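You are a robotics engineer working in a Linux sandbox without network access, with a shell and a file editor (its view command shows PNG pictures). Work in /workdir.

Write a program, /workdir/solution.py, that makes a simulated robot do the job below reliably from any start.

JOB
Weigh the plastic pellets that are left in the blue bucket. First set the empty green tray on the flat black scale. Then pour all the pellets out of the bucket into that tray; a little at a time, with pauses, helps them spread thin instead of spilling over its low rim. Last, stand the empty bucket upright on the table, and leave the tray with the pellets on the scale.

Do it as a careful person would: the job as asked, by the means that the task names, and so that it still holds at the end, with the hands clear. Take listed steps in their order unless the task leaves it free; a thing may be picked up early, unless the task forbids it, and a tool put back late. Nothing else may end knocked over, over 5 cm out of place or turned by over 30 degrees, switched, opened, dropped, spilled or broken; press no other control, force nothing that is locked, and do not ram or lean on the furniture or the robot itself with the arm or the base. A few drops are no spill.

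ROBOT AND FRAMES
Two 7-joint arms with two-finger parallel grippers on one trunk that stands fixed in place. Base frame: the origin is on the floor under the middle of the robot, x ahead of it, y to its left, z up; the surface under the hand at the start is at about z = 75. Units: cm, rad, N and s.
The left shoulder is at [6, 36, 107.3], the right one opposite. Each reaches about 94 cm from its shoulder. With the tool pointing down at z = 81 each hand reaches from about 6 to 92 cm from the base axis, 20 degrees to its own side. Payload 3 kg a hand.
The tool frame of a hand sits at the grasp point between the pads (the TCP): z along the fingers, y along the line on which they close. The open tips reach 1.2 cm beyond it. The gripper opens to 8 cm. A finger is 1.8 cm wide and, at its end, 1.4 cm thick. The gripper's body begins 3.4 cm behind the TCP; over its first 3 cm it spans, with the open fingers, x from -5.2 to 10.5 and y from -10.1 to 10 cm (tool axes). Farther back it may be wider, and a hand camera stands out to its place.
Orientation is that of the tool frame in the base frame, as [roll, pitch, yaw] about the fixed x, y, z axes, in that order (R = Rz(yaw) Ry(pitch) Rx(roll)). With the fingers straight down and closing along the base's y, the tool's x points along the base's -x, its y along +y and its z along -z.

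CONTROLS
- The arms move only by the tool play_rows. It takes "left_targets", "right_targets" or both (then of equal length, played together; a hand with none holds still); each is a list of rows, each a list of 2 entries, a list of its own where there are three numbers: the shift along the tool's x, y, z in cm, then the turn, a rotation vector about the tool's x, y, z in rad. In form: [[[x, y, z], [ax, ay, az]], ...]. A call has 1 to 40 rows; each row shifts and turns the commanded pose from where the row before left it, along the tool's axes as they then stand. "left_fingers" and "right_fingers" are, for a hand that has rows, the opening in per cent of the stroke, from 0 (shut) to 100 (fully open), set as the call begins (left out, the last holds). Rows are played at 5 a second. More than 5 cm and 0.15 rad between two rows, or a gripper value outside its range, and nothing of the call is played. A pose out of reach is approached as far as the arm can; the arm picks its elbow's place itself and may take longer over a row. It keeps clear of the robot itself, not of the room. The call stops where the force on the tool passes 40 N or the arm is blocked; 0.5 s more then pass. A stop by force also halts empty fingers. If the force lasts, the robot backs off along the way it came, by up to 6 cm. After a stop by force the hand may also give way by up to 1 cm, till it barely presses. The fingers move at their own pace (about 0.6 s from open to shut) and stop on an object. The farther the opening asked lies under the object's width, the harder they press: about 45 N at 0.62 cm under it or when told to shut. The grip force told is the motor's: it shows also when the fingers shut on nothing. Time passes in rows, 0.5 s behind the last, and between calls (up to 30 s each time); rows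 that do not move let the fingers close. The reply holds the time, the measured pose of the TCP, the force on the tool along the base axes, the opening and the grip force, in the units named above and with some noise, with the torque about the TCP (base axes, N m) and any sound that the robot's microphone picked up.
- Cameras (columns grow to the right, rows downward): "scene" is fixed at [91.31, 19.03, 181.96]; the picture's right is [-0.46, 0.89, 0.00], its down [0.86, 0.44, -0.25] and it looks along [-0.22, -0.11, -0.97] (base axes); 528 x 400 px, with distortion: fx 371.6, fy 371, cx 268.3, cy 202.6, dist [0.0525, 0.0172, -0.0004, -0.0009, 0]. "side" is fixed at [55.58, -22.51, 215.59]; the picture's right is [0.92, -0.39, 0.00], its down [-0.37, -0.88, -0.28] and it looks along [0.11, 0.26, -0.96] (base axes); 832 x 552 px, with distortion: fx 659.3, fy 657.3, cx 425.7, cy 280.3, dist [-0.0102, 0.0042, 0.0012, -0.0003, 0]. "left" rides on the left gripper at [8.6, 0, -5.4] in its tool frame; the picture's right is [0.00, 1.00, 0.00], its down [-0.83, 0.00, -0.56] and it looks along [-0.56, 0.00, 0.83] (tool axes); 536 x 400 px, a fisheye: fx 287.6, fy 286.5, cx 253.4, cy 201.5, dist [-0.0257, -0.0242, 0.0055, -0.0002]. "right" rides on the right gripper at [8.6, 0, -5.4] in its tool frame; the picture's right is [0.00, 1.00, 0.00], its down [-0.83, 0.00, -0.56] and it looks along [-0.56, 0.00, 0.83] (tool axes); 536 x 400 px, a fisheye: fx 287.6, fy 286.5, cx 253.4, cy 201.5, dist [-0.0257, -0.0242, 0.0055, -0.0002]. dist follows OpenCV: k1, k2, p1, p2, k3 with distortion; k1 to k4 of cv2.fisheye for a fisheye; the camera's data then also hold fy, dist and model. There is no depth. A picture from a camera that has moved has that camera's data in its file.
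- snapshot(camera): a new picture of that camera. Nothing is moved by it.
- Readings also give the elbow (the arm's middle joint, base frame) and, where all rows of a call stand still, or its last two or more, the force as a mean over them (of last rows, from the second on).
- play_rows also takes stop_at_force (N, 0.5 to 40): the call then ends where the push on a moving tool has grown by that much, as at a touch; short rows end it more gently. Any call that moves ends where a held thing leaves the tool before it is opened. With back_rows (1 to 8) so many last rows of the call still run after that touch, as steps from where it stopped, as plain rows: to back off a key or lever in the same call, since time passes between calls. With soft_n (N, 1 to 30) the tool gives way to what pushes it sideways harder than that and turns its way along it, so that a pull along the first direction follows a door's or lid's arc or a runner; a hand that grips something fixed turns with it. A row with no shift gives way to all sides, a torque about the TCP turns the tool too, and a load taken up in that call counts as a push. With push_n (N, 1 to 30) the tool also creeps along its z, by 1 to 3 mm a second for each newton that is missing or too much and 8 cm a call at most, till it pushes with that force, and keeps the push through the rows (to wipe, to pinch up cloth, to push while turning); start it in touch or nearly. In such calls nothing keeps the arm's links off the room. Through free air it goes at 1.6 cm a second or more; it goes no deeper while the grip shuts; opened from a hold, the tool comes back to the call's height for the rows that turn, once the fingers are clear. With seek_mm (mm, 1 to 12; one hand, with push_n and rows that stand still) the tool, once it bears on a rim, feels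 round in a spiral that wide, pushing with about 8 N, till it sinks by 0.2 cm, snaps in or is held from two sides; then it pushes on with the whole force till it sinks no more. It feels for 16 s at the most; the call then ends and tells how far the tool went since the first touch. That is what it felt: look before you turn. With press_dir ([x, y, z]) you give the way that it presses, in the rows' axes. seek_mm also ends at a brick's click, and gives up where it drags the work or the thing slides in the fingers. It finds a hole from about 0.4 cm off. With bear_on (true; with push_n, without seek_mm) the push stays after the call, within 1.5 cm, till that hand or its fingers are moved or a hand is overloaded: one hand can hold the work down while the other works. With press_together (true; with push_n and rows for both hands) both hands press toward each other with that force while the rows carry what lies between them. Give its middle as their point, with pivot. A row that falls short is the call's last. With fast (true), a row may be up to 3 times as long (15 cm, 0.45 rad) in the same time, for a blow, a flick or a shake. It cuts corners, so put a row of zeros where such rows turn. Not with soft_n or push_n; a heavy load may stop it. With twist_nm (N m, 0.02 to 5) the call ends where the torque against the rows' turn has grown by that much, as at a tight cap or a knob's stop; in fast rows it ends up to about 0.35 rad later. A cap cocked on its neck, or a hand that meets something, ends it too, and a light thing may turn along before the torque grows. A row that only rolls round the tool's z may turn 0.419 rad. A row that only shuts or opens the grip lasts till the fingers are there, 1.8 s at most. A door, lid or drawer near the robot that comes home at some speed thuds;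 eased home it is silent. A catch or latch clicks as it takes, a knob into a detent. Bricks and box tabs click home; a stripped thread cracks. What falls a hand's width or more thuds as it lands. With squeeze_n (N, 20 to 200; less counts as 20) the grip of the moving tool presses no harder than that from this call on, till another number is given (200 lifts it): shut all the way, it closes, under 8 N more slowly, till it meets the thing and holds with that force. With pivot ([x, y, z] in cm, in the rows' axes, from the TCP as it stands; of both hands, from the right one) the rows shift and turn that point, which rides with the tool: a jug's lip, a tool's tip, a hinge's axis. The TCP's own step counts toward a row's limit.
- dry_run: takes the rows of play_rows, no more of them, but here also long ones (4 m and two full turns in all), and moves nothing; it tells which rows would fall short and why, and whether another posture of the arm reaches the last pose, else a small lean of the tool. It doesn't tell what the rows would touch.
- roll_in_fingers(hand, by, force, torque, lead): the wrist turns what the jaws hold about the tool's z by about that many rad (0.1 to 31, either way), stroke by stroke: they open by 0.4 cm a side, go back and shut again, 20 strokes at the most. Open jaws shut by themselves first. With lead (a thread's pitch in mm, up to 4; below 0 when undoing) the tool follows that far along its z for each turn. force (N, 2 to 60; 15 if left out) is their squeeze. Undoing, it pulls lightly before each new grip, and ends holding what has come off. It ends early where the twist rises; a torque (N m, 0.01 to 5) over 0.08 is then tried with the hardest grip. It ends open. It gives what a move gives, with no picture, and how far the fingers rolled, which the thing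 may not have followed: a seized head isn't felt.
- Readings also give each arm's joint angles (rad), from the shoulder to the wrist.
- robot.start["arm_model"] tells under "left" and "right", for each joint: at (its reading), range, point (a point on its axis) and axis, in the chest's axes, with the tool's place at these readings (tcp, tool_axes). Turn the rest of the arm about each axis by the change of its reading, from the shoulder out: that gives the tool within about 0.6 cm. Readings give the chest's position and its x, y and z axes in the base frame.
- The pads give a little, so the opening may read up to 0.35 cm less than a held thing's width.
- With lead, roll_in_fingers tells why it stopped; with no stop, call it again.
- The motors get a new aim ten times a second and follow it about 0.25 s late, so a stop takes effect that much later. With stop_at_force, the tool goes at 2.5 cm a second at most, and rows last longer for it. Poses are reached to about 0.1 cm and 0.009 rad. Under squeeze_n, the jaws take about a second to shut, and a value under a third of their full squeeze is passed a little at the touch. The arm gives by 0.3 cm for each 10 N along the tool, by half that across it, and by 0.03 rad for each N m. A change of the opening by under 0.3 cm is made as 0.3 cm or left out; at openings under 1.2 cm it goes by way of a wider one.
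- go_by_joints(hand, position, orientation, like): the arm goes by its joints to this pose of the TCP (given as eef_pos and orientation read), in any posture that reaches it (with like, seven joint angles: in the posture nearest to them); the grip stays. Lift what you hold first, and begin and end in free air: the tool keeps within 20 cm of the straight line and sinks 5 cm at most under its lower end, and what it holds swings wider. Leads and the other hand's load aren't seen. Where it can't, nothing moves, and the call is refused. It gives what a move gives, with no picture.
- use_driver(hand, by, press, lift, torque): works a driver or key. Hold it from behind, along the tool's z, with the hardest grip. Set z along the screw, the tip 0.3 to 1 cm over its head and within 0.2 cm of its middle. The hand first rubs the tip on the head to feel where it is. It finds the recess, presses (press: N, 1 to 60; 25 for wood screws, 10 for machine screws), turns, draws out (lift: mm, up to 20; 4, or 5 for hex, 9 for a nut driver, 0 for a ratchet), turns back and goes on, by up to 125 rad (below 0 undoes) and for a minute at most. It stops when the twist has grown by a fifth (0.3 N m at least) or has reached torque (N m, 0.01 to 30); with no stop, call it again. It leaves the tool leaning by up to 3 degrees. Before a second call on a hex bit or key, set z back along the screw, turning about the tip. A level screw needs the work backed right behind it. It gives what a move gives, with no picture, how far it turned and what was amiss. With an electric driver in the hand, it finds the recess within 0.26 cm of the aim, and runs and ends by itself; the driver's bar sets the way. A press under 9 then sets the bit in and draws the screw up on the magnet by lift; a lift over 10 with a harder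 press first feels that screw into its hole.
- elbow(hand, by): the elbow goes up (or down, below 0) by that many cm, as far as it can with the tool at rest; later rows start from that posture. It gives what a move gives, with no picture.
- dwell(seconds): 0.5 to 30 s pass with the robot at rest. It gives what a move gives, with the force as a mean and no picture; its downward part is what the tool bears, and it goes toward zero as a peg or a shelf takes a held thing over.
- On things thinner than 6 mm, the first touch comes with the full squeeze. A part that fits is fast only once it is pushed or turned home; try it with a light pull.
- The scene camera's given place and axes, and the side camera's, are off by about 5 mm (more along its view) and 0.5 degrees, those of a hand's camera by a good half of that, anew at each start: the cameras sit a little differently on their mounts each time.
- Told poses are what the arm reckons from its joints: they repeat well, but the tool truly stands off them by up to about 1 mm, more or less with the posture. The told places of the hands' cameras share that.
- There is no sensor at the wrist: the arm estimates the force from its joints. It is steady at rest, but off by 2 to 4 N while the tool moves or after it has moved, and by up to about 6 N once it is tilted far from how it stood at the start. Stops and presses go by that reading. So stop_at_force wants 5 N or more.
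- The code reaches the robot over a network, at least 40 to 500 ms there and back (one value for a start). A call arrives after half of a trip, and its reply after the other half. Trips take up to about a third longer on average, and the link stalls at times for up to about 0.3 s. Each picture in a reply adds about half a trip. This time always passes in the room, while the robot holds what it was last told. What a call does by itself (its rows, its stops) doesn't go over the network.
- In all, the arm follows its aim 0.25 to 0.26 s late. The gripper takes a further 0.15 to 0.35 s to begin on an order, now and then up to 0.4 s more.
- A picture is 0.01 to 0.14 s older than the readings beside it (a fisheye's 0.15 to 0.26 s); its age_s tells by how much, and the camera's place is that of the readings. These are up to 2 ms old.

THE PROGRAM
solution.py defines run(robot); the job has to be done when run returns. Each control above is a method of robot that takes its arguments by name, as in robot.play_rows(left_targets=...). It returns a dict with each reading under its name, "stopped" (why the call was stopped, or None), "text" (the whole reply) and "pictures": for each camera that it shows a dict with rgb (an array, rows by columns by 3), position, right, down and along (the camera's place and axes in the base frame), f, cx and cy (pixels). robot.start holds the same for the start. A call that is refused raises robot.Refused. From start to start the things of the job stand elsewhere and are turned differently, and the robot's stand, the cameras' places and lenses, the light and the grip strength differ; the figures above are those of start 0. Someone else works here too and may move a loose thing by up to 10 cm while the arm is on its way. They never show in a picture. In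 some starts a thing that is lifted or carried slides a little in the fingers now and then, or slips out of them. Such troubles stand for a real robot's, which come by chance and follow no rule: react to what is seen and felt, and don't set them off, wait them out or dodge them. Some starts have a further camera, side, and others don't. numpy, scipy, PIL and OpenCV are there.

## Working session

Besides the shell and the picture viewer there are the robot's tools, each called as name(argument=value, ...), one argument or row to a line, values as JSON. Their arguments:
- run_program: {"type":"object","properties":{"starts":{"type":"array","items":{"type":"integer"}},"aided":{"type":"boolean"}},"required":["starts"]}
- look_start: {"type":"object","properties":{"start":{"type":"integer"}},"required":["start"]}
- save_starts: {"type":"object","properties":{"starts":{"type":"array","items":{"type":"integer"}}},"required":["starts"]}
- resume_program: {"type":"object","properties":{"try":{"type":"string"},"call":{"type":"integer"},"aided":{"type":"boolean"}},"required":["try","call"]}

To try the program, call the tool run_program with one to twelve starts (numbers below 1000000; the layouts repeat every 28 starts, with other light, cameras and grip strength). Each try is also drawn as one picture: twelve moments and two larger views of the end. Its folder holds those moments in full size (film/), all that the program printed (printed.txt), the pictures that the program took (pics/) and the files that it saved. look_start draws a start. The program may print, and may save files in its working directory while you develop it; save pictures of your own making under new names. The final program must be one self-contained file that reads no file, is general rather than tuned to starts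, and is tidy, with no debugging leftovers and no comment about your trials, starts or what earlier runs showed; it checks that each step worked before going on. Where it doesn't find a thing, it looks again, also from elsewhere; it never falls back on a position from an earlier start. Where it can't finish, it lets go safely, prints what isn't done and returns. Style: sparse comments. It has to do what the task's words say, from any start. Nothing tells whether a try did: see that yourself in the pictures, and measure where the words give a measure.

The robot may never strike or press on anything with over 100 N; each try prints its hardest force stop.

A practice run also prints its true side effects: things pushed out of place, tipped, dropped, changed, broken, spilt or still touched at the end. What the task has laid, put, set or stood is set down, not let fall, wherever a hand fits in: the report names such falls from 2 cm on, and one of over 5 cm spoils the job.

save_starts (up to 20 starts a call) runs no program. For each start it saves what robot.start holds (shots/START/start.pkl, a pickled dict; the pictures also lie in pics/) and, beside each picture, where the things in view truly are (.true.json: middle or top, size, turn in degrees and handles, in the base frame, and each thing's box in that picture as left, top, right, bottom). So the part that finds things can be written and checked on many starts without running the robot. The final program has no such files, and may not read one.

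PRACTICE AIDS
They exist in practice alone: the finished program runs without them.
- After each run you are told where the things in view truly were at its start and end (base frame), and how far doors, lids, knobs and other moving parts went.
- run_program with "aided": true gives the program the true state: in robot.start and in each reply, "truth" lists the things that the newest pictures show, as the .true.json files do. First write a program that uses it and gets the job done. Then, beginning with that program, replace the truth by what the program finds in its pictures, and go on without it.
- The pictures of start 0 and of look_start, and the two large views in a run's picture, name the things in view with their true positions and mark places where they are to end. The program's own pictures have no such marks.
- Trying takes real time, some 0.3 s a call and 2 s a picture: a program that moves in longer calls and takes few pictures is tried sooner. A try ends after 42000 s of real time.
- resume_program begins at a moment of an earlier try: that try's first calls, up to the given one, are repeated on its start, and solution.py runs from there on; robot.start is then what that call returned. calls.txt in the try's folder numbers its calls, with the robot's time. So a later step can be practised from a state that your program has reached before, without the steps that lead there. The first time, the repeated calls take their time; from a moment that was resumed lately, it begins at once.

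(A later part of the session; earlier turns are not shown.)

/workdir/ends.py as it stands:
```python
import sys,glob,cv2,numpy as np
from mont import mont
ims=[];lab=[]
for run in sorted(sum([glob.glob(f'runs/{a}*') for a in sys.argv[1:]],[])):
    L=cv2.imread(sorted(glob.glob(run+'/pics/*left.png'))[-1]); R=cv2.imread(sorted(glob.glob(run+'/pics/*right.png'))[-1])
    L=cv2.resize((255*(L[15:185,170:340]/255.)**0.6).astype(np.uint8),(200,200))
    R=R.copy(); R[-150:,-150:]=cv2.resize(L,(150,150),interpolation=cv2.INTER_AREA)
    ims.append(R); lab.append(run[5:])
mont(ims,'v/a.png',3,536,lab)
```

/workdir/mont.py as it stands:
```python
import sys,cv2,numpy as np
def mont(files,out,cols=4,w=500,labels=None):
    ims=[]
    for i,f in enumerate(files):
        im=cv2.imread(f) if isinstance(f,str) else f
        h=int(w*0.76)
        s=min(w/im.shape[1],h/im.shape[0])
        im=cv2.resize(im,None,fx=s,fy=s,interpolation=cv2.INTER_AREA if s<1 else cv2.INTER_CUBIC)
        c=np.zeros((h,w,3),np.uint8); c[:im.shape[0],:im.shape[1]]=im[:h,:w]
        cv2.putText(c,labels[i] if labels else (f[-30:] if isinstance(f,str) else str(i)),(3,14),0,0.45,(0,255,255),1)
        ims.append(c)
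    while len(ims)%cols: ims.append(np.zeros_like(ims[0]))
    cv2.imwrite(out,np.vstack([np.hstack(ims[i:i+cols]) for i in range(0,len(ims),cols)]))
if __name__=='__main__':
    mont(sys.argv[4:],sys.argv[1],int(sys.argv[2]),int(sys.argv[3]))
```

run_program(
  starts=[7012,7013,7014,7015,7016,7017,7018,7019,7020,7021,7022,7023],
)

```text
start 7012: the program ran to its end; ended at 226 s after 207 calls; force stops 0; side effects: none; picture: runs/071_start7012/film.png
truly, at the start (base frame, cm): finished parts tray middle [63.0, -28.0, 77.0], turned 0.0 degrees; pellet scale middle [77.8, 1.7, 75.9], turned -102.0 degrees; bucket middle [65.0, 30.0, 88.2], turned 0.0 degrees; aisle row first table top top [134.0, 2.0, 75.0], turned 0.0 degrees; bucket handle middle [65.0, 16.7, 98.8], turned to 93.0 degrees (shut 93.0, open -93.0); pellet scale tare button middle [68.2, -1.8, 76.9], slid to -0.0 (shut 0.0, open 0.2)
truly, at the end (base frame, cm): finished parts tray middle [79.7, 1.2, 78.8], turned -13.0 degrees; pellet scale middle [77.8, 1.7, 75.9], turned -102.0 degrees; bucket middle [64.9, 29.4, 88.2], turned 0.0 degrees; aisle row first table top top [134.0, 2.0, 75.0], turned 0.0 degrees; bucket handle middle [64.9, 16.1, 98.8], turned to 93.0 degrees (shut 93.0, open -93.0); pellet scale tare button middle [68.2, -1.8, 76.9], slid to -0.0 (shut 0.0, open 0.2)
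truly, parts that move: bucket handle turns from 93 (shut) to -93 (open) degrees: 93 at the start, 86.7 to 93 on the way, 93 at the end; pellet scale tare button slides from 0 (shut) to 2 (open) mm: -0 at the start, -0 to -0 on the way, -0 at the end
Done.

start 7013: the program ran to its end; ended at 311 s after 239 calls; force stops 0; side effects: none; picture: runs/071_start7013/film.png
truly, at the start (base frame, cm): finished parts tray middle [68.0, -28.0, 77.0], turned 0.0 degrees; pellet scale middle [70.0, -2.0, 75.9], turned 90.0 degrees; bucket middle [57.6, 25.4, 88.2], turned 174.0 degrees; aisle row first table top top [139.0, 2.0, 75.0], turned 0.0 degrees; bucket handle middle [59.1, 38.6, 98.8], turned to 93.0 degrees (shut 93.0, open -93.0); pellet scale tare button middle [78.6, 3.5, 76.9], slid to -0.0 (shut 0.0, open 0.2)
truly, at the end (base frame, cm): finished parts tray middle [68.1, -1.9, 78.8], turned 0.0 degrees; pellet scale middle [70.0, -2.0, 75.9], turned 90.0 degrees; bucket middle [56.9, 26.3, 88.2], turned 1.0 degrees; aisle row first table top top [139.0, 2.0, 75.0], turned 0.0 degrees; bucket handle middle [57.2, 13.0, 98.8], turned to 93.0 degrees (shut 93.0, open -93.0); pellet scale tare button middle [78.6, 3.5, 76.9], slid to -0.0 (shut 0.0, open 0.2)
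truly, parts that move: bucket handle turns from 93 (shut) to -93 (open) degrees: 93 at the start, 86.1 to 93 on the way, 93 at the end; pellet scale tare button slides from 0 (shut) to 2 (open) mm: -0 at the start, -0 to -0 on the way, -0 at the end
Done.

start 7014: the program ran to its end; ended at 293 s after 226 calls; force stops 0; side effects: none; picture: runs/071_start7014/film.png
truly, at the start (base frame, cm): finished parts tray middle [68.0, -23.0, 77.0], turned 0.0 degrees; pellet scale middle [82.0, 6.6, 75.9], turned 5.0 degrees; bucket middle [70.0, 35.0, 88.2], turned 0.0 degrees; aisle row first table top top [139.0, 7.0, 75.0], turned 0.0 degrees; bucket handle middle [70.0, 21.7, 98.8], turned to 93.0 degrees (shut 93.0, open -93.0)
truly, at the end (base frame, cm): finished parts tray middle [82.0, 8.4, 78.8], turned 105.0 degrees; pellet scale middle [82.0, 6.6, 75.9], turned 5.0 degrees; bucket middle [70.1, 35.3, 88.2], turned 1.0 degrees; aisle row first table top top [139.0, 7.0, 75.0], turned 0.0 degrees; bucket handle middle [70.4, 22.0, 98.8], turned to 93.0 degrees (shut 93.0, open -93.0); pellet scale tare button middle [88.2, -1.5, 76.9], slid to -0.0 (shut 0.0, open 0.2)
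truly, parts that move: bucket handle turns from 93 (shut) to -93 (open) degrees: 93 at the start, 86.8 to 93 on the way, 93 at the end; pellet scale tare button slides from 0 (shut) to 2 (open) mm: -0 at the start, -0 to -0 on the way, -0 at the end
Starting over: the tray is no longer where it was
Done.

start 7015: the program ran to its end; ended at 220 s after 205 calls; force stops 0; side effects: none; picture: runs/071_start7015/film.png
truly, at the start (base frame, cm): finished parts tray middle [68.0, -28.0, 77.0], turned 0.0 degrees; pellet scale middle [50.3, -0.9, 75.9], turned 2.0 degrees; bucket middle [70.0, 30.0, 88.2], turned 0.0 degrees; aisle row first table top top [139.0, 2.0, 75.0], turned 0.0 degrees; bucket handle middle [70.0, 16.7, 98.8], turned to 93.0 degrees (shut 93.0, open -93.0); pellet scale tare button middle [56.2, -9.3, 76.9], slid to -0.0 (shut 0.0, open 0.2)
truly, at the end (base frame, cm): finished parts tray middle [50.4, 0.9, 78.8], turned 93.0 degrees; pellet scale middle [50.3, -0.9, 75.9], turned 3.0 degrees; bucket middle [70.1, 30.2, 88.2], turned 0.0 degrees; aisle row first table top top [139.0, 2.0, 75.0], turned 0.0 degrees; pellet scale tare button middle [56.2, -9.3, 76.9], slid to -0.0 (shut 0.0, open 0.2); bucket handle middle [70.1, 16.9, 98.8], turned to 93.0 degrees (shut 93.0, open -93.0)
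truly, parts that move: bucket handle turns from 93 (shut) to -93 (open) degrees: 93 at the start, 84.3 to 93 on the way, 93 at the end; pellet scale tare button slides from 0 (shut) to 2 (open) mm: -0 at the start, -0 to -0 on the way, -0 at the end
Done.

start 7016: the program ran to its end; ended at 270 s after 206 calls; force stops 0; side effects: none; picture: runs/071_start7016/film.png
truly, at the start (base frame, cm): finished parts tray middle [68.0, -33.0, 77.0], turned 0.0 degrees; pellet scale middle [66.1, -2.9, 75.9], turned 3.0 degrees; bucket middle [70.0, 25.0, 88.2], turned 0.0 degrees; aisle row first table top top [139.0, -3.0, 75.0], turned 0.0 degrees; bucket handle middle [70.0, 11.7, 98.8], turned to 93.0 degrees (shut 93.0, open -93.0); pellet scale tare button middle [72.1, -11.2, 76.9], slid to -0.0 (shut 0.0, open 0.2)
truly, at the end (base frame, cm): finished parts tray middle [66.2, -1.6, 78.8], turned 94.0 degrees; pellet scale middle [66.1, -2.9, 75.9], turned 3.0 degrees; bucket middle [69.6, 24.8, 88.2], turned 1.0 degrees; aisle row first table top top [139.0, -3.0, 75.0], turned 0.0 degrees; bucket handle middle [69.8, 11.6, 98.8], turned to 93.0 degrees (shut 93.0, open -93.0); pellet scale tare button middle [72.1, -11.2, 76.9], slid to -0.0 (shut 0.0, open 0.2)
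truly, parts that move: bucket handle turns from 93 (shut) to -93 (open) degrees: 93 at the start, 85.1 to 93 on the way, 93 at the end; pellet scale tare button slides from 0 (shut) to 2 (open) mm: -0 at the start, -0 to -0 on the way, -0 at the end
Done.

start 7017: the program ran to its end; ended at 411 s after 370 calls; force stops 0; side effects: none; picture: runs/071_start7017/film.png
truly, at the start (base frame, cm): finished parts tray middle [68.0, -23.0, 77.0], turned 0.0 degrees; pellet scale middle [68.2, 8.2, 75.9], turned 0.0 degrees; bucket middle [56.6, 37.1, 88.2], turned -170.0 degrees; aisle row first table top top [139.0, 7.0, 75.0], turned 0.0 degrees; bucket handle middle [54.2, 50.2, 98.8], turned to 93.0 degrees (shut 93.0, open -93.0)
truly, at the end (base frame, cm): finished parts tray middle [68.1, -19.5, 77.0], turned 2.0 degrees; pellet scale middle [68.2, 8.2, 75.9], turned 0.0 degrees; bucket middle [56.6, 37.1, 88.2], turned -170.0 degrees; aisle row first table top top [139.0, 7.0, 75.0], turned 0.0 degrees; pellet scale tare button middle [73.7, -0.4, 76.9], slid to -0.0 (shut 0.0, open 0.2); bucket handle middle [54.2, 50.2, 98.8], turned to 93.0 degrees (shut 93.0, open -93.0)
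truly, parts that move: bucket handle turns from 93 (shut) to -93 (open) degrees: 93 at the start, 93 to 93 on the way, 93 at the end; pellet scale tare button slides from 0 (shut) to 2 (open) mm: -0 at the start, -0 to -0 on the way, -0 at the end
Starting over: the scale has been moved
Starting over: the scale has been moved
Starting over: the scale has been moved
Starting over: the scale has been moved
Starting over: the scale has been moved
Starting over: the scale has been moved
Starting over: the scale has been moved
Starting over: the scale has been moved
Starting over: the scale has been moved
Starting over: the scale has been moved
Not done: tray on the scale; all pellets in the tray; empty bucket stood up

start 7018: the program ran to its end; ended at 467 s after 329 calls; force stops 0; side effects: none; picture: runs/071_start7018/film.png
truly, at the start (base frame, cm): finished parts tray middle [63.0, -28.0, 77.0], turned 0.0 degrees; pellet scale middle [55.0, 2.9, 75.9], turned 77.0 degrees; bucket middle [65.0, 30.0, 88.2], turned 0.0 degrees; aisle row first table top top [134.0, 2.0, 75.0], turned 0.0 degrees; bucket handle middle [65.0, 16.7, 98.8], turned to 93.0 degrees (shut 93.0, open -93.0); pellet scale tare button middle [64.6, 6.3, 76.9], slid to -0.0 (shut 0.0, open 0.2)
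truly, at the end (base frame, cm): finished parts tray middle [53.4, 3.3, 78.8], turned -13.0 degrees; pellet scale middle [55.0, 3.0, 75.9], turned 77.0 degrees; bucket middle [64.7, 29.9, 88.2], turned 0.0 degrees; aisle row first table top top [134.0, 2.0, 75.0], turned 0.0 degrees; bucket handle middle [64.8, 16.6, 98.8], turned to 93.0 degrees (shut 93.0, open -93.0); pellet scale tare button middle [64.6, 6.5, 76.9], slid to -0.0 (shut 0.0, open 0.2)
truly, parts that move: bucket handle turns from 93 (shut) to -93 (open) degrees: 93 at the start, 85.9 to 93 on the way, 93 at the end; pellet scale tare button slides from 0 (shut) to 2 (open) mm: -0 at the start, -0 to -0 on the way, -0 at the end
Starting over: the tray is no longer where it was
Starting over: the tray slipped out of the fingers
Starting over: the tray has slid down to its rim
Starting over: the tray slipped out of the fingers
Done.

start 7019: the program ran to its end; ended at 246 s after 228 calls; force stops 0; side effects: none; picture: runs/071_start7019/film.png
truly, at the start (base frame, cm): finished parts tray middle [63.0, -23.0, 77.0], turned 0.0 degrees; pellet scale middle [68.9, 7.6, 75.9], turned 6.0 degrees; bucket middle [65.0, 35.0, 88.2], turned 0.0 degrees; aisle row first table top top [134.0, 7.0, 75.0], turned 0.0 degrees; bucket handle middle [65.0, 21.7, 98.8], turned to 93.0 degrees (shut 93.0, open -93.0)
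truly, at the end (base frame, cm): finished parts tray middle [68.8, 9.1, 78.8], turned 95.0 degrees; pellet scale middle [68.9, 7.6, 75.9], turned 6.0 degrees; bucket middle [64.9, 34.8, 88.2], turned -1.0 degrees; aisle row first table top top [134.0, 7.0, 75.0], turned 0.0 degrees; bucket handle middle [64.6, 21.5, 98.8], turned to 93.0 degrees (shut 93.0, open -93.0); pellet scale tare button middle [75.2, -0.4, 76.9], slid to -0.0 (shut 0.0, open 0.2)
truly, parts that move: bucket handle turns from 93 (shut) to -93 (open) degrees: 93 at the start, 86.8 to 93 on the way, 93 at the end; pellet scale tare button slides from 0 (shut) to 2 (open) mm: -0 at the start, -0 to -0 on the way, -0 at the end
Starting over: the tray is no longer where it was
Done.

start 7020: the program ran to its end; ended at 228 s after 206 calls; force stops 0; side effects: none; picture: runs/071_start7020/film.png
truly, at the start (base frame, cm): finished parts tray middle [73.0, -23.0, 77.0], turned 0.0 degrees; pellet scale middle [82.5, 7.2, 75.9], turned 64.0 degrees; bucket middle [75.0, 35.0, 88.2], turned 0.0 degrees; aisle row first table top top [144.0, 7.0, 75.0], turned 0.0 degrees; bucket handle middle [75.0, 21.7, 98.8], turned to 93.0 degrees (shut 93.0, open -93.0)
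truly, at the end (base frame, cm): finished parts tray middle [81.5, 8.5, 78.8], turned -26.0 degrees; pellet scale middle [82.5, 7.2, 75.9], turned 64.0 degrees; bucket middle [75.9, 35.0, 88.2], turned -1.0 degrees; aisle row first table top top [144.0, 7.0, 75.0], turned 0.0 degrees; bucket handle middle [75.7, 21.8, 98.8], turned to 93.0 degrees (shut 93.0, open -93.0); pellet scale tare button middle [92.6, 8.3, 76.9], slid to -0.0 (shut 0.0, open 0.2)
truly, parts that move: bucket handle turns from 93 (shut) to -93 (open) degrees: 93 at the start, 86.2 to 93 on the way, 93 at the end; pellet scale tare button slides from 0 (shut) to 2 (open) mm: -0 at the start, -0 to -0 on the way, -0 at the end
Done.

start 7021: the program ran to its end; ended at 320 s after 256 calls; force stops 0; side effects: none; picture: runs/071_start7021/film.png
truly, at the start (base frame, cm): finished parts tray middle [68.0, -28.0, 77.0], turned 0.0 degrees; pellet scale middle [53.8, 0.3, 75.9], turned 91.0 degrees; bucket middle [57.3, 30.2, 88.2], turned -172.0 degrees; aisle row first table top top [139.0, 2.0, 75.0], turned 0.0 degrees; bucket handle middle [55.5, 43.3, 98.8], turned to 93.0 degrees (shut 93.0, open -93.0); pellet scale tare button middle [62.3, 6.0, 76.9], slid to -0.0 (shut 0.0, open 0.2)
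truly, at the end (base frame, cm): finished parts tray middle [51.9, 0.0, 78.8], turned 1.0 degrees; pellet scale middle [53.8, 0.3, 75.9], turned 91.0 degrees; bucket middle [57.3, 31.3, 88.2], turned 0.0 degrees; aisle row first table top top [139.0, 2.0, 75.0], turned 0.0 degrees; bucket handle middle [57.3, 18.1, 98.8], turned to 93.0 degrees (shut 93.0, open -93.0); pellet scale tare button middle [62.3, 6.0, 76.9], slid to -0.0 (shut 0.0, open 0.2)
truly, parts that move: bucket handle turns from 93 (shut) to -93 (open) degrees: 93 at the start, 84.8 to 93 on the way, 93 at the end; pellet scale tare button slides from 0 (shut) to 2 (open) mm: -0 at the start, -0 to -0 on the way, -0 at the end
Starting over: the tray is no longer where it was
Done.

start 7022: the program ran to its end; ended at 293 s after 241 calls; force stops 0; side effects: none; picture: runs/071_start7022/film.png
truly, at the start (base frame, cm): finished parts tray middle [53.0, -23.0, 77.0], turned 0.0 degrees; pellet scale middle [72.8, 10.3, 75.9], turned 88.0 degrees; bucket middle [39.1, 24.6, 88.2], turned -84.0 degrees; aisle row first table top top [124.0, 7.0, 75.0], turned 0.0 degrees; bucket handle middle [25.9, 23.3, 98.8], turned to 93.0 degrees (shut 93.0, open -93.0)
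truly, at the end (base frame, cm): finished parts tray middle [70.6, 10.4, 78.8], turned -2.0 degrees; pellet scale middle [72.8, 10.3, 75.9], turned 88.0 degrees; bucket middle [56.4, 35.3, 88.2], turned -1.0 degrees; aisle row first table top top [124.0, 7.0, 75.0], turned 0.0 degrees; bucket handle middle [56.2, 22.0, 98.8], turned to 93.0 degrees (shut 93.0, open -93.0); pellet scale tare button middle [81.6, 15.5, 76.9], slid to -0.0 (shut 0.0, open 0.2)
truly, parts that move: bucket handle turns from 93 (shut) to -93 (open) degrees: 93 at the start, 86.7 to 93 on the way, 93 at the end; pellet scale tare button slides from 0 (shut) to 2 (open) mm: -0 at the start, -0 to -0 on the way, -0 at the end
Done.

start 7023: the program ran to its end; ended at 335 s after 259 calls; force stops 0; side effects: none; picture: runs/071_start7023/film.png
truly, at the start (base frame, cm): finished parts tray middle [63.0, -23.0, 77.0], turned 0.0 degrees; pellet scale middle [45.9, -2.8, 75.9], turned -87.0 degrees; bucket middle [50.3, 28.0, 88.2], turned 7.0 degrees; aisle row first table top top [134.0, 7.0, 75.0], turned 0.0 degrees; bucket handle middle [52.0, 14.8, 98.8], turned to 93.0 degrees (shut 93.0, open -93.0)
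truly, at the end (base frame, cm): finished parts tray middle [47.6, -3.4, 78.8], turned 3.0 degrees; pellet scale middle [45.9, -2.8, 75.9], turned -87.0 degrees; bucket middle [53.0, 27.7, 88.2], turned 2.0 degrees; aisle row first table top top [134.0, 7.0, 75.0], turned 0.0 degrees; pellet scale tare button middle [37.6, -8.7, 76.9], slid to -0.0 (shut 0.0, open 0.2); bucket handle middle [53.4, 14.4, 98.8], turned to 93.0 degrees (shut 93.0, open -93.0)
truly, parts that move: bucket handle turns from 93 (shut) to -93 (open) degrees: 93 at the start, 82.3 to 93 on the way, 93 at the end; pellet scale tare button slides from 0 (shut) to 2 (open) mm: -0 at the start, -0 to -0 on the way, -0 at the end
Starting over: the fingers met something at the tray
Starting over: the tray slipped out of the fingers
Done.
```

```bash
cd /workdir && python3 ends.py 071 && cp v/a.png v/ends071.png
```

```text
(no output)
```

View /workdir/v/ends071.png

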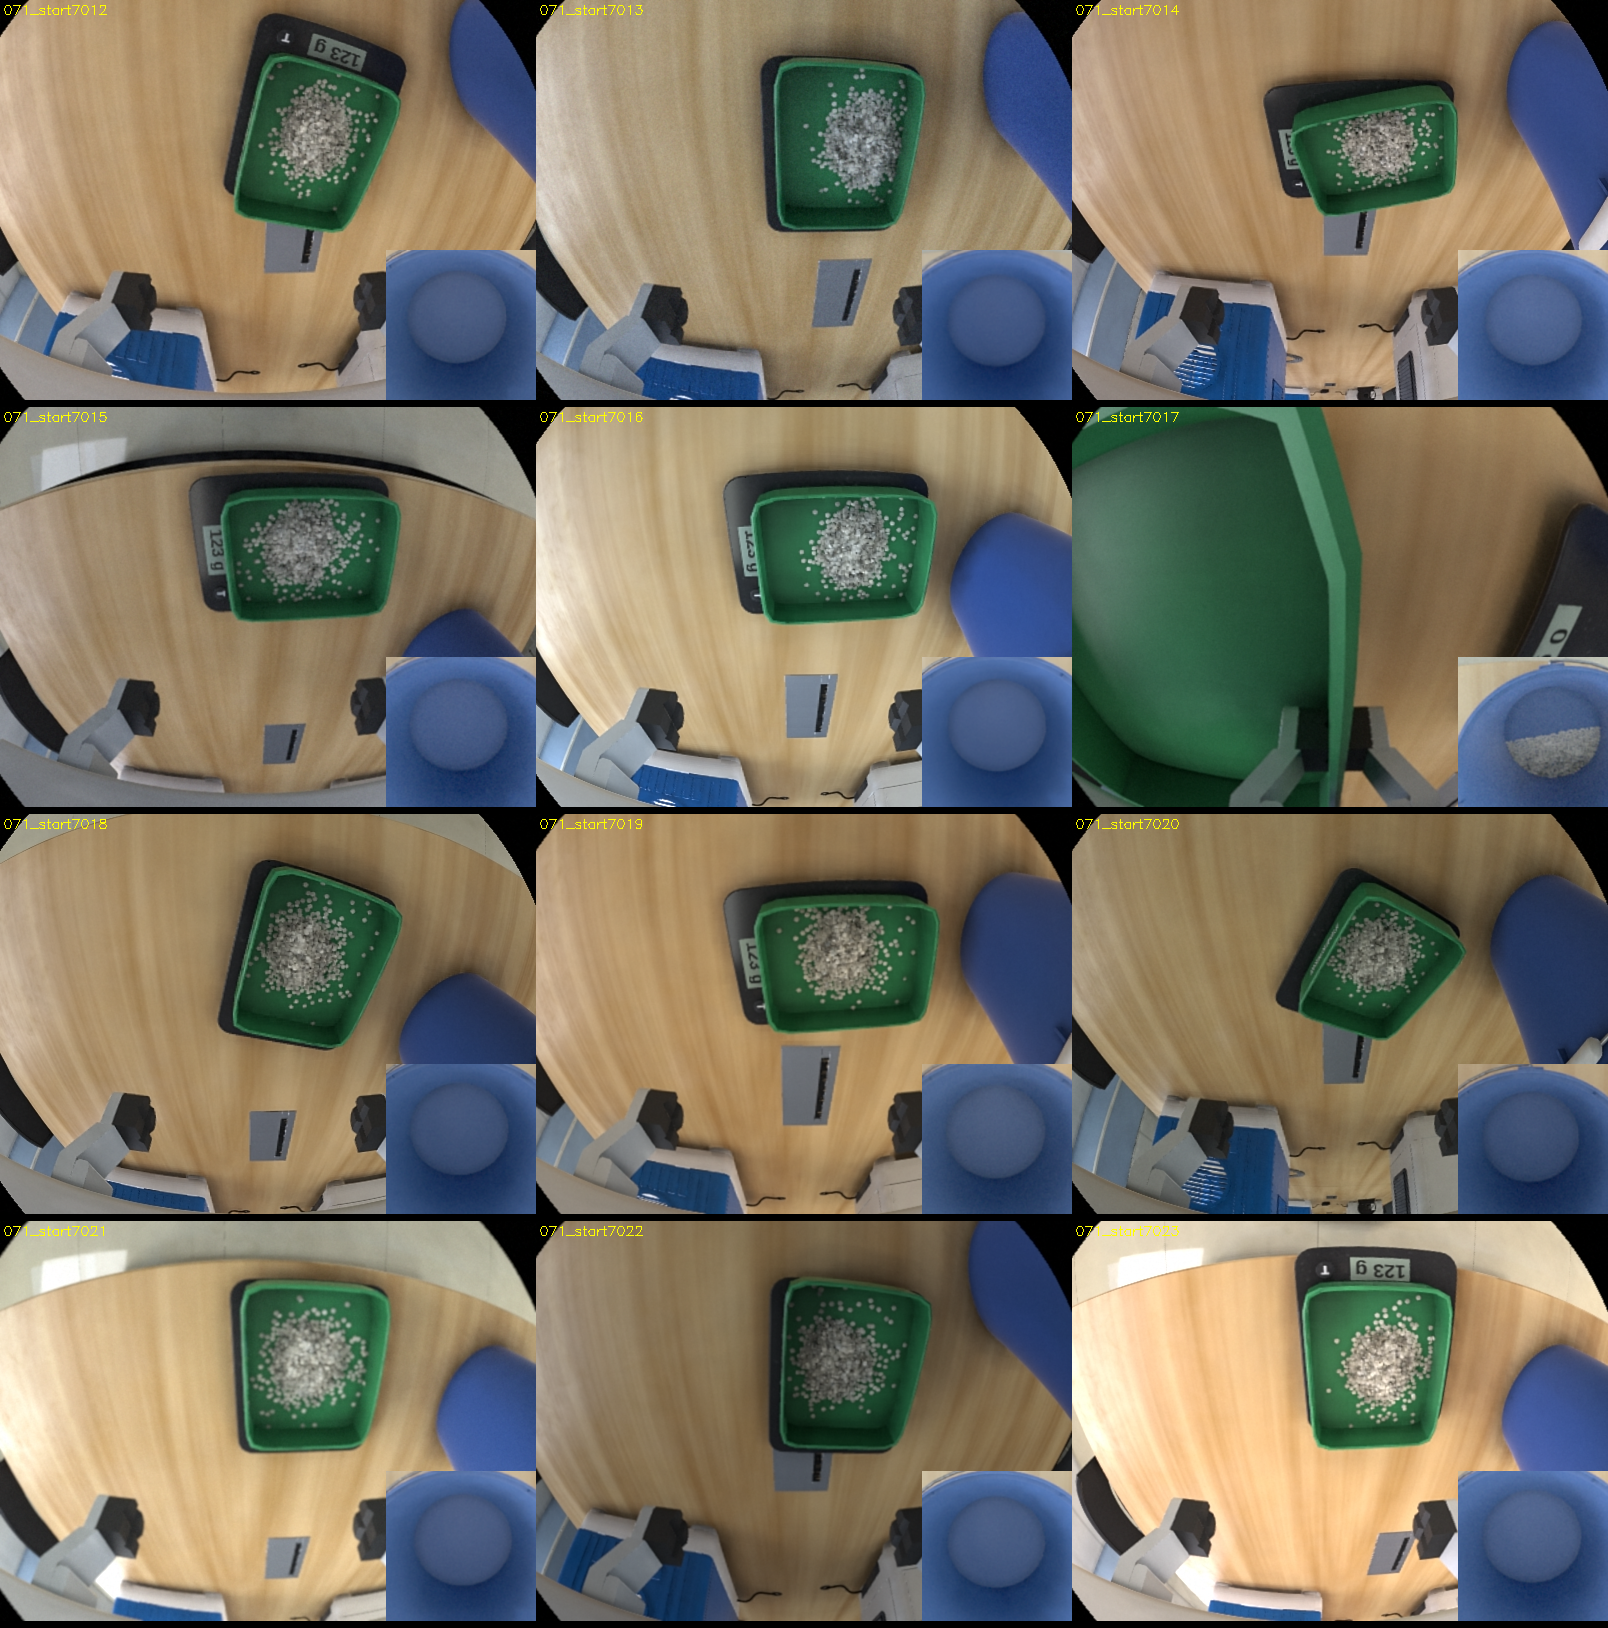

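```bash
cd /workdir && ls runs | tail -15 && ls runs/071_start7017 && ls runs/071_start7017/pics | head -40 && cat runs/071_start7017/printed.txt | head -40 && wc -l src/*.py solution.py
```

```text
070_start6041
070_start6042
070_start6046
071_start7012
071_start7013
071_start7014
071_start7015
071_start7016
071_start7017
071_start7018
071_start7019
071_start7020
071_start7021
071_start7022
071_start7023
calls.txt
film
film.png
pics
printed.txt
solution.py
000_left.json
000_left.png
000_right.json
000_right.png
000_scene.json
000_scene.png
000_side.json
000_side.png
005_right.json
005_right.png
008_right.json
008_right.png
012_right.json
012_right.png
016_right.json
016_right.png
017_left.json
017_left.png
018_scene.json
018_scene.png
024_right.json
024_right.png
027_right.json
027_right.png
028_left.json
028_left.png
029_scene.json
029_scene.png
040_left.json
040_left.png
041_right.json
041_right.png
042_scene.json
042_scene.png
043_side.json
043_side.png
048_right.json
048_right.png
051_right.json
051_right.png
Starting over: the scale has been moved
Starting over: the scale has been moved
Starting over: the scale has been moved
Starting over: the scale has been moved
Starting over: the scale has been moved
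Starting over: the scale has been moved
Starting over: the scale has been moved
Starting over: the scale has been moved
Starting over: the scale has been moved
Starting over: the scale has been moved
Not done: tray on the scale; all pellets in the tray; empty bucket stood up
    96 src/a_head.py
   300 src/b_see.py
    71 src/c_arm.py
   132 src/d_rig.py
   505 src/e_job.py
  1104 solution.py
  2208 total
```

```bash
cd /workdir && cat src/a_head.py src/b_see.py
```

```text
"""Set the green tray on the scale, pour the bucket's pellets into it, stand the bucket back.

Lengths are in cm, angles in rad, poses are 4 x 4 matrices in the robot's base frame.
"""
import itertools

import cv2
import numpy as np
from numpy.linalg import inv, norm
from scipy.optimize import least_squares
from scipy.spatial import ConvexHull
from scipy.spatial.transform import Rotation

DEG = np.pi / 180
TABLE = 75.0
SCALE_HEIGHT, TRAY_HEIGHT, BUCKET_HEIGHT = 1.8, 4.0, 26.3
FOOT_RADIUS, RIM_RADIUS, BAIL_RADIUS, SPOUT_RADIUS = 10.2, 14.0, 14.6, 15.0
WOOD_TINT = np.array([1.19, 1.0, 0.73])
OTHER = {"left": "right", "right": "left"}


class Trouble(Exception):
    """A step did not work out."""


# ---------------------------------------------------------------- geometry

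def shift(x=0.0, y=0.0, z=0.0):
    pose = np.eye(4)
    pose[:3, 3] = x, y, z
    return pose


def turn(x=0.0, y=0.0, z=0.0):
    pose = np.eye(4)
    pose[:3, :3] = Rotation.from_rotvec([x, y, z]).as_matrix()
    return pose


def apply(pose, points):
    return np.asarray(points, float) @ pose[:3, :3].T + pose[:3, 3]


def yaw_of(pose):
    return np.arctan2(pose[1, 0], pose[0, 0])


def tilt_of(pose):
    return np.arccos(np.clip(pose[2, 2], -1, 1))


def wrap(angle):
    return (angle + np.pi) % (2 * np.pi) - np.pi


def rotvec(a, b):
    return Rotation.from_matrix(a[:3, :3].T @ b[:3, :3]).as_rotvec()


def apart(a, b):
    return norm(a[:3, 3] - b[:3, 3]), norm(rotvec(a, b))


def near(a, b, distance, angle):
    gap, twist = apart(a, b)
    return gap < distance and twist < angle


def at_height(pose, z):
    return shift(z=z - pose[2, 3]) @ pose


def on_table(pose):
    return shift(*pose[:2, 3], TABLE) @ turn(z=yaw_of(pose))


def between(a, b, share):
    return shift(*(b[:3, 3] - a[:3, 3]) * share) @ a @ turn(*rotvec(a, b) * share)


def swing(a, b, long_way=False, count=10):
    """Poses from a to b, turning about the vertical the short or the long way round."""
    _, _, z, w = Rotation.from_matrix(b[:3, :3] @ a[:3, :3].T).as_quat()
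    angle = wrap(2 * np.arctan2(z, w))
    if long_way:
        angle -= np.copysign(2 * np.pi, angle)

    def spun(pose, by):
        return shift(*pose[:3, 3]) @ turn(z=by) @ shift(*-pose[:3, 3]) @ pose

    b = spun(b, -angle)
    return [spun(between(a, b, share), angle * share) for share in np.linspace(0, 1, count + 1)[1:]]


DOWN = turn(y=np.pi)


# ---------------------------------------------------------------- seeing

class View:
    """A picture with its camera model and colour masks."""

    def __init__(self, picture, gains=1):
        self.eye = np.array(picture["position"], float)
        self.axes = np.array([picture["right"], picture["down"], picture["along"]], float)
        self.lens = np.array([[picture["f"], 0, picture["cx"]],
                              [0, picture.get("fy", picture["f"]), picture["cy"]], [0, 0, 1]], float)
        self.fisheye = picture.get("model") == "fisheye"
        self.dist = np.array(picture.get("dist", np.zeros(5)), float)
        self.rgb = cv2.GaussianBlur(np.float32(np.minimum(picture["rgb"] * np.float32(gains), 255)), (0, 0), 0.7)
        red, green, blue = self.rgb.transpose(2, 0, 1) + 6
        self.wood = (red > 1.28 * blue) & (red > 1.05 * green)
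        light = 140.0
        if self.wood.sum() > 500:
            light = np.median(green[self.wood])
            self.wood &= blue < 1.26 * red * np.median((blue / red)[self.wood])
        self.masks = {"green": (green > 1.22 * red) & (green > 1.12 * blue),
                      "blue": (blue > 1.3 * green) & (blue > 1.22 * red)}
        self.masks["black"] = ((red < 1.17 * blue) & (green < 0.8 * light)
                               & (blue < 1.42 * green) & ~self.masks["green"])

    def pixels(self, points):
        """Where the points show, and whether they lie within the picture."""
        local = (np.reshape(points, (-1, 3)) - self.eye) @ self.axes.T
        ahead = local[:, 2] > (0.5 if self.fisheye else 0.6) * norm(local, axis=1)
        local[~ahead] = 0, 0, 1
        x, y = (local[:, :2] / local[:, 2:]).T
        r2, k = x * x + y * y + 1e-12, self.dist
        if self.fisheye:
            angle = np.arctan(np.sqrt(r2))
            gain = angle * np.polyval([*k[3::-1], 1], angle ** 2) / np.sqrt(r2)
            x, y = x * gain, y * gain
        else:
            gain = np.polyval([k[4], k[1], k[0], 1], r2) + 2 * (k[2] * y + k[3] * x)
            x, y = x * gain + k[3] * r2, y * gain + k[2] * r2
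        spots = np.c_[x, y] * np.diag(self.lens)[:2] + self.lens[:2, 2]
        size = np.array(self.rgb.shape[1::-1]) - 1
        return np.clip(spots, 0, size), ahead & np.all((spots >= 0) & (spots <= size), 1)

    def sample(self, image, points):
        spots, inside = self.pixels(points)
        columns, rows = np.rint(spots).astype(int).T
        return image[rows, columns], inside

    def rays(self, spots):
        undistort = cv2.fisheye.undistortPoints if self.fisheye else cv2.undistortPoints
        flat = undistort(np.array(spots, float).reshape(-1, 1, 2), self.lens, self.dist).reshape(-1, 2)
        rays = np.c_[flat, np.ones(len(flat))] @ self.axes
        return rays / norm(rays, axis=1, keepdims=True)

    def patch(self, colour, points):
        """The filled areas of a colour that cover a fair share of the points."""
        mask = cv2.morphologyEx(self.masks[colour].astype(np.uint8), cv2.MORPH_OPEN, np.ones((3, 3), np.uint8))
        count, labels = cv2.connectedComponents(mask)
        hit, inside = self.sample(labels, points)
        votes = np.bincount(hit[inside], minlength=count)
        votes[0] = 0
        mask = (votes > 0.03 * inside.sum())[labels].astype(np.uint8)
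        outlines, _ = cv2.findContours(mask, cv2.RETR_EXTERNAL, cv2.CHAIN_APPROX_NONE)
        return cv2.drawContours(mask, outlines, -1, 1, -1)

    def border(self, mask, on_wood, most=220):
        """Rays through the border of a mask, each moved onto the strongest change of colour."""
        outlines, _ = cv2.findContours(mask, cv2.RETR_EXTERNAL, cv2.CHAIN_APPROX_NONE)
        if not outlines:
            return np.zeros((0, 3))
        spots = np.vstack(outlines)[:, 0].astype(float)
        along = np.vstack([np.roll(line, -3, 0) - np.roll(line, 3, 0) for line in outlines])[:, 0]
        keep = np.all((spots > 4) & (spots < np.array(mask.shape[::-1]) - 5), 1) & along.any(1)
        if self.fisheye:
            keep &= norm(spots - self.lens[:2, 2], axis=1) < 0.95 * self.lens[0, 0]
        if on_wood:
            by_wood = cv2.dilate(self.wood.astype(np.uint8), np.ones((7, 7), np.uint8)) > 0
            keep &= by_wood[tuple(spots.astype(int).T[::-1])]
        keep = np.flatnonzero(keep)[::1 + keep.sum() // most]
        if len(keep) < 20:
            return np.zeros((0, 3))
        outward = along[keep, ::-1] * [-1, 1] / norm(along[keep], axis=1, keepdims=True)
        steps = np.arange(-2, 4.1, 0.5)
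        probe = (spots[keep, None] + steps[:, None] * outward[:, None]).astype(np.float32)
        change = norm(np.diff(cv2.remap(self.rgb, probe, None, cv2.INTER_LINEAR), axis=1), axis=2) ** 3 + 1e-6
        offset = change @ (steps[:-1] + 0.25) / change.sum(1)
        return self.rays(spots[keep] + offset[:, None] * outward)


def colour_gains(view):
    """Gains for red, green and blue that take a strong cast off a camera, judged by the table's wood."""
    colours, inside = view.sample(view.rgb + 6, list(itertools.product(range(45, 95), range(-40, 45), [TABLE])))
    wood = colours[inside & (colours[:, 0] > 1.2 * colours[:, 2])]
    tint = np.median(wood / wood[:, 1:2], 0) if len(wood) > 100 else WOOD_TINT
    return np.clip(tint, WOOD_TINT - 0.03, WOOD_TINT + 0.03) / tint


class Hull:
    """A convex piece of a thing."""

    def __init__(self, corners):
        hull = ConvexHull(corners)
        self.corners, self.planes = corners, hull.equations
        self.edges = np.array([(face, other, *np.delete(hull.simplices[face], k))
                               for face, others in enumerate(hull.neighbors)
                               for k, other in enumerate(others) if face < other])

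    def outside(self, eye, rays):
        """The angle by which each ray passes the piece; below 0 where it hits."""
        front = self.planes @ [*eye, 1] > 0
        ends = self.corners[self.edges[front[self.edges[:, 0]] != front[self.edges[:, 1]], 2:]] - eye
        if not len(ends):
            return -np.ones(len(rays))
        normals = np.cross(ends[:, 0], ends[:, 1])
        normals *= (np.sign(normals @ (eye - self.corners.mean(0))) / (norm(normals, axis=1) + 1e-12))[:, None]
        return (rays @ normals.T).max(1)


class Shape:
    """A thing as convex pieces, in a frame at the middle of its foot."""

    def __init__(self, name, colour, yaws, *pieces):
        self.name, self.colour, self.yaws = name, colour, yaws
        self.hulls = [Hull(np.vstack(piece)) for piece in pieces]
        self.corners = np.vstack([hull.corners for hull in self.hulls])
        self.height = self.corners[:, 2].max()
        middle = np.array([0, 0, self.height / 2])
        self.core = np.vstack([middle + share * (self.hulls[0].corners - middle) for share in (0.3, 0.55, 0.7, 0.85)])

    def outside(self, pose, eye, rays):
        eye, rays = (eye - pose[:3, 3]) @ pose[:3, :3], rays @ pose[:3, :3]
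        return np.min([hull.outside(eye, rays) for hull in self.hulls], 0)


def ring(radius, z, count=48, x=0.0, y=0.0):
    angles = np.arange(count) * 2 * np.pi / count
    return np.c_[x + radius * np.cos(angles), y + radius * np.sin(angles), np.full(count, z)]


def slab(length, width, height, radius, foot=0.0):
    return [ring(radius, z, 12, x * (length / 2 - radius), y * (width / 2 - radius))
            for x, y, z in itertools.product((-1, 1), (-1, 1), (foot, height))]


# The scale's display lies toward its +x, the bucket's spout toward its +y and its bail opposite.
SCALE = Shape("scale", "black", np.arange(4) * np.pi / 4, slab(21.9, 16.9, SCALE_HEIGHT - 0.15, 1.9, 0.4))
TRAY = Shape("tray", "green", np.arange(4) * np.pi / 4, slab(17.7, 13.75, TRAY_HEIGHT, 1.9))
BUCKET = Shape("bucket", "blue", np.arange(18) * np.pi / 9,
               [ring(FOOT_RADIUS, 0), ring(13.1, 24.5)],
               [ring(radius, z, y=y) for z in (25.0, BUCKET_HEIGHT - 0.1)
                for radius, y in ((RIM_RADIUS, 0), (2.5, SPOUT_RADIUS - 2.5))])


def search(shape, views, around=None):
    """The place on the table, near a given pose, that the views agree on best for a thing; or None."""
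    xs, ys = np.arange(15, 118.0), np.arange(-75, 76.0)
    grid = np.stack(np.meshgrid(xs, ys, [0.0], indexing="ij"), -1).reshape(-1, 3)
    radius = np.hypot(*np.mgrid[-20:21, -20:21])

    def mean(image, z, inner, outer):
        values, inside = view.sample(image, grid + [0, 0, TABLE + z])
        kernel = ((radius >= inner) & (radius <= outer)).astype(np.float32)
        return cv2.filter2D((values * inside).astype(np.float32).reshape(len(xs), -1), -1, kernel / kernel.sum())

    score = 0
    for view in views:
        mask = view.masks[shape.colour]
        for z in (0, shape.height):
            level = shape.corners[np.abs(shape.corners[:, 2] - z) < 0.5, :2]
            inner, outer = np.abs(level).max(0).min(), norm(level, axis=1).max()
            score = score + (mean(mask - 1.0 * view.wood, z, 0, inner) - mean(mask, z, outer + 1, outer + 5)) / 2
    if around is not None:
        score = score * (norm(grid[:, :2] - around[:2, 3], axis=1) < 16).reshape(score.shape)
    score = score[10:-15, 10:-10]
    row, column = np.unravel_index(score.argmax(), score.shape)
    return shift(xs[row + 10], ys[column + 10], TABLE) if score.max() > 0.25 else None


def fit(shape, pose, borders, slack, pivot=(0, 0, 0), widths=(6, 1.2)):
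    """Moves a pose within about its slack (three shifts, three turns) till its outline meets the borders.

    Each view may turn a little, as its camera's mount is not known exactly.
    """
    free, slack = np.flatnonzero(slack), np.array(slack)

    def placed(values):
        change = np.zeros(6)
        change[free] = values[:len(free)] * slack[free]
        return pose @ shift(*(change[:3] + pivot)) @ turn(*change[3:]) @ shift(*-np.array(pivot))

    def misses(values):
        guess = placed(values)
        for (view, rays), error in zip(borders, values[len(free):].reshape(-1, 3)):
            error = error * (1 if view.fisheye else 2)
            eye = view.eye + 0.3 * error[2] * view.axes[2]
            yield shape.outside(guess, eye, rays + 0.005 * error[:2] @ view.axes[:2]) * view.lens[0, 0]

    def residuals(values, width):
        return np.concatenate([values] + [0.7 * np.sign(miss) * np.sqrt(np.log1p((miss / width) ** 2))
                                          for miss in misses(values)])

    values = np.zeros(len(free) + 3 * len(borders))
    for width in widths:
        result = least_squares(residuals, values, args=(width,), max_nfev=20, ftol=1e-3, x_scale="jac")
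        values = result.x
    return placed(values), result.cost, [np.abs(miss) < 2.5 for miss in misses(values)]


def borders_of(shape, pose, views):
    core = apply(pose, shape.core)
    borders = [(view, view.border(view.patch(shape.colour, core), shape is SCALE)) for view in views]
    return [(view, rays) for view, rays in borders if len(rays)]


def coverage(shape, pose, borders, met):
    """The best share of the way round a thing on which one view's border meets its outline."""
    best, core = 0.0, apply(pose, shape.core)
    for (view, rays), good in zip(borders, met):
        bare, inside = view.sample(view.wood & (view.patch(shape.colour, core) == 0), core)
        if np.sum(bare & inside) < 0.1 * inside.sum():
            across = np.linalg.svd([apply(pose, [0, 0, shape.height / 2]) - view.eye])[2][1:]
            angles = np.arctan2(*(across @ rays[good].T))
            best = max(best, np.mean(np.histogram(angles, 24, (-np.pi, np.pi))[0] > 1))
    return best


def locate(shape, views, guess, any_yaw=True):
    """The pose of a standing thing near a guess, and how well its outline was seen (0 to 1)."""
    borders = borders_of(shape, guess, views)
    if not borders:
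        return guess, 0.0
    slack = (10, 10, 0, 0, 0, 1)
    if any_yaw:
        guess = fit(shape, guess, borders, slack, widths=(8,))[0]
        guess = min((fit(shape, guess @ turn(z=yaw), borders, slack, widths=(3,)) for yaw in shape.yaws),
                    key=lambda result: result[1])[0]
    pose, _, met = fit(shape, guess, borders, slack, widths=(1.2,) if any_yaw else (6, 1.2))
    return pose, coverage(shape, pose, borders, met)


def mismatch(shape, pose, view):
    """The share of a close view that shows table where a thing should be, or the thing where it should not."""
    spots = np.argwhere(np.ones(view.wood.shape)[::8, ::8])[:, ::-1] * 8
    spots = spots[norm(spots - view.lens[:2, 2], axis=1) < 0.9 * view.lens[0, 0]]
    angle, index = shape.outside(pose, view.eye, view.rays(spots)), tuple(spots.T[::-1])
    shown = view.patch(shape.colour, apply(pose, shape.core))[index] > 0
    return np.mean(np.where(shown, angle > 0.08, (angle < -0.08) & view.wood[index]))


def scale_gone(pose, views):
    """Whether bare table shows where the scale stood."""
    steps = np.linspace(-1, 1, 14)
    for view in views:
        length, width = SCALE.corners.max(0)[:2] - 0.8 - 0.018 * norm(view.eye - pose[:3, 3])
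        top = apply(pose, [(x * length, y * width, 1.2) for x in steps for y in steps])
        bare, inside = view.sample(view.wood & (view.patch("green", top) == 0) & (view.patch("blue", top) == 0), top)
        if np.mean(bare & inside) > 0.06:
            return True
    return False


def display_ahead(pose, views):
    """The scale's pose, turned so that the end with the bright display is its +x."""
    spots = np.array([(x, y, SCALE_HEIGHT) for x in (7.8, 8.6, 9.4) for y in np.linspace(-2.6, 2.6, 9)])

    def shine(guess):
        total = 0.0
        for view in views:
            colour, inside = view.sample(view.rgb, apply(guess, spots))
            around = [np.median(view.sample(view.rgb, apply(guess, spots * [1, 0.3, 1] + [0, y, 0]))[0])
                      for y in (-6, 6)]
            total += np.mean(inside & (colour[:, 1] > colour[:, 0]) & (colour[:, 0] > 1.4 * max(around)))
        return total

    return max((pose, pose @ turn(z=np.pi)), key=shine)


def pellets_in_bucket(pose, view):
    """About how many pellets show as bright specks on the bucket's floor and on the ledge in its spout."""
    def zone(points):
        outline = cv2.convexHull(np.rint(view.pixels(apply(pose, points))[0]).astype(np.int32))
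        return cv2.fillConvexPoly(np.zeros(view.wood.shape, np.uint8), outline, 1) > 0

    shade = cv2.GaussianBlur(view.rgb[..., :2].mean(2), (0, 0), 0.7)
    contrast = shade - cv2.medianBlur(np.rint(shade).astype(np.uint8), 11)
    specks = (contrast > 9) & (contrast == cv2.dilate(contrast, np.ones((5, 5), np.uint8)))
    ledge = zone(np.vstack([ring(13.6, 25.6)[9:16], ring(12.2, 23.0)[9:16]])) & ~view.masks["blue"]
    return int(np.sum(specks & (ledge | zone(ring(FOOT_RADIUS + 1, 0.5)))))


def pellets_in_tray(pose, views):
    """The share of the tray's floor that pellets cover, in the view that is least hidden."""
    floor = apply(pose, [(x, y, 0.5) for x in np.linspace(-6, 6, 25) for y in np.linspace(-5, 5, 21)])
    shares = []
    for view in views:
        green, inside = view.sample(view.masks["green"], floor)
        if inside.all():
            shares.append(1 - green.mean())
    return min(shares, default=0.0)
```

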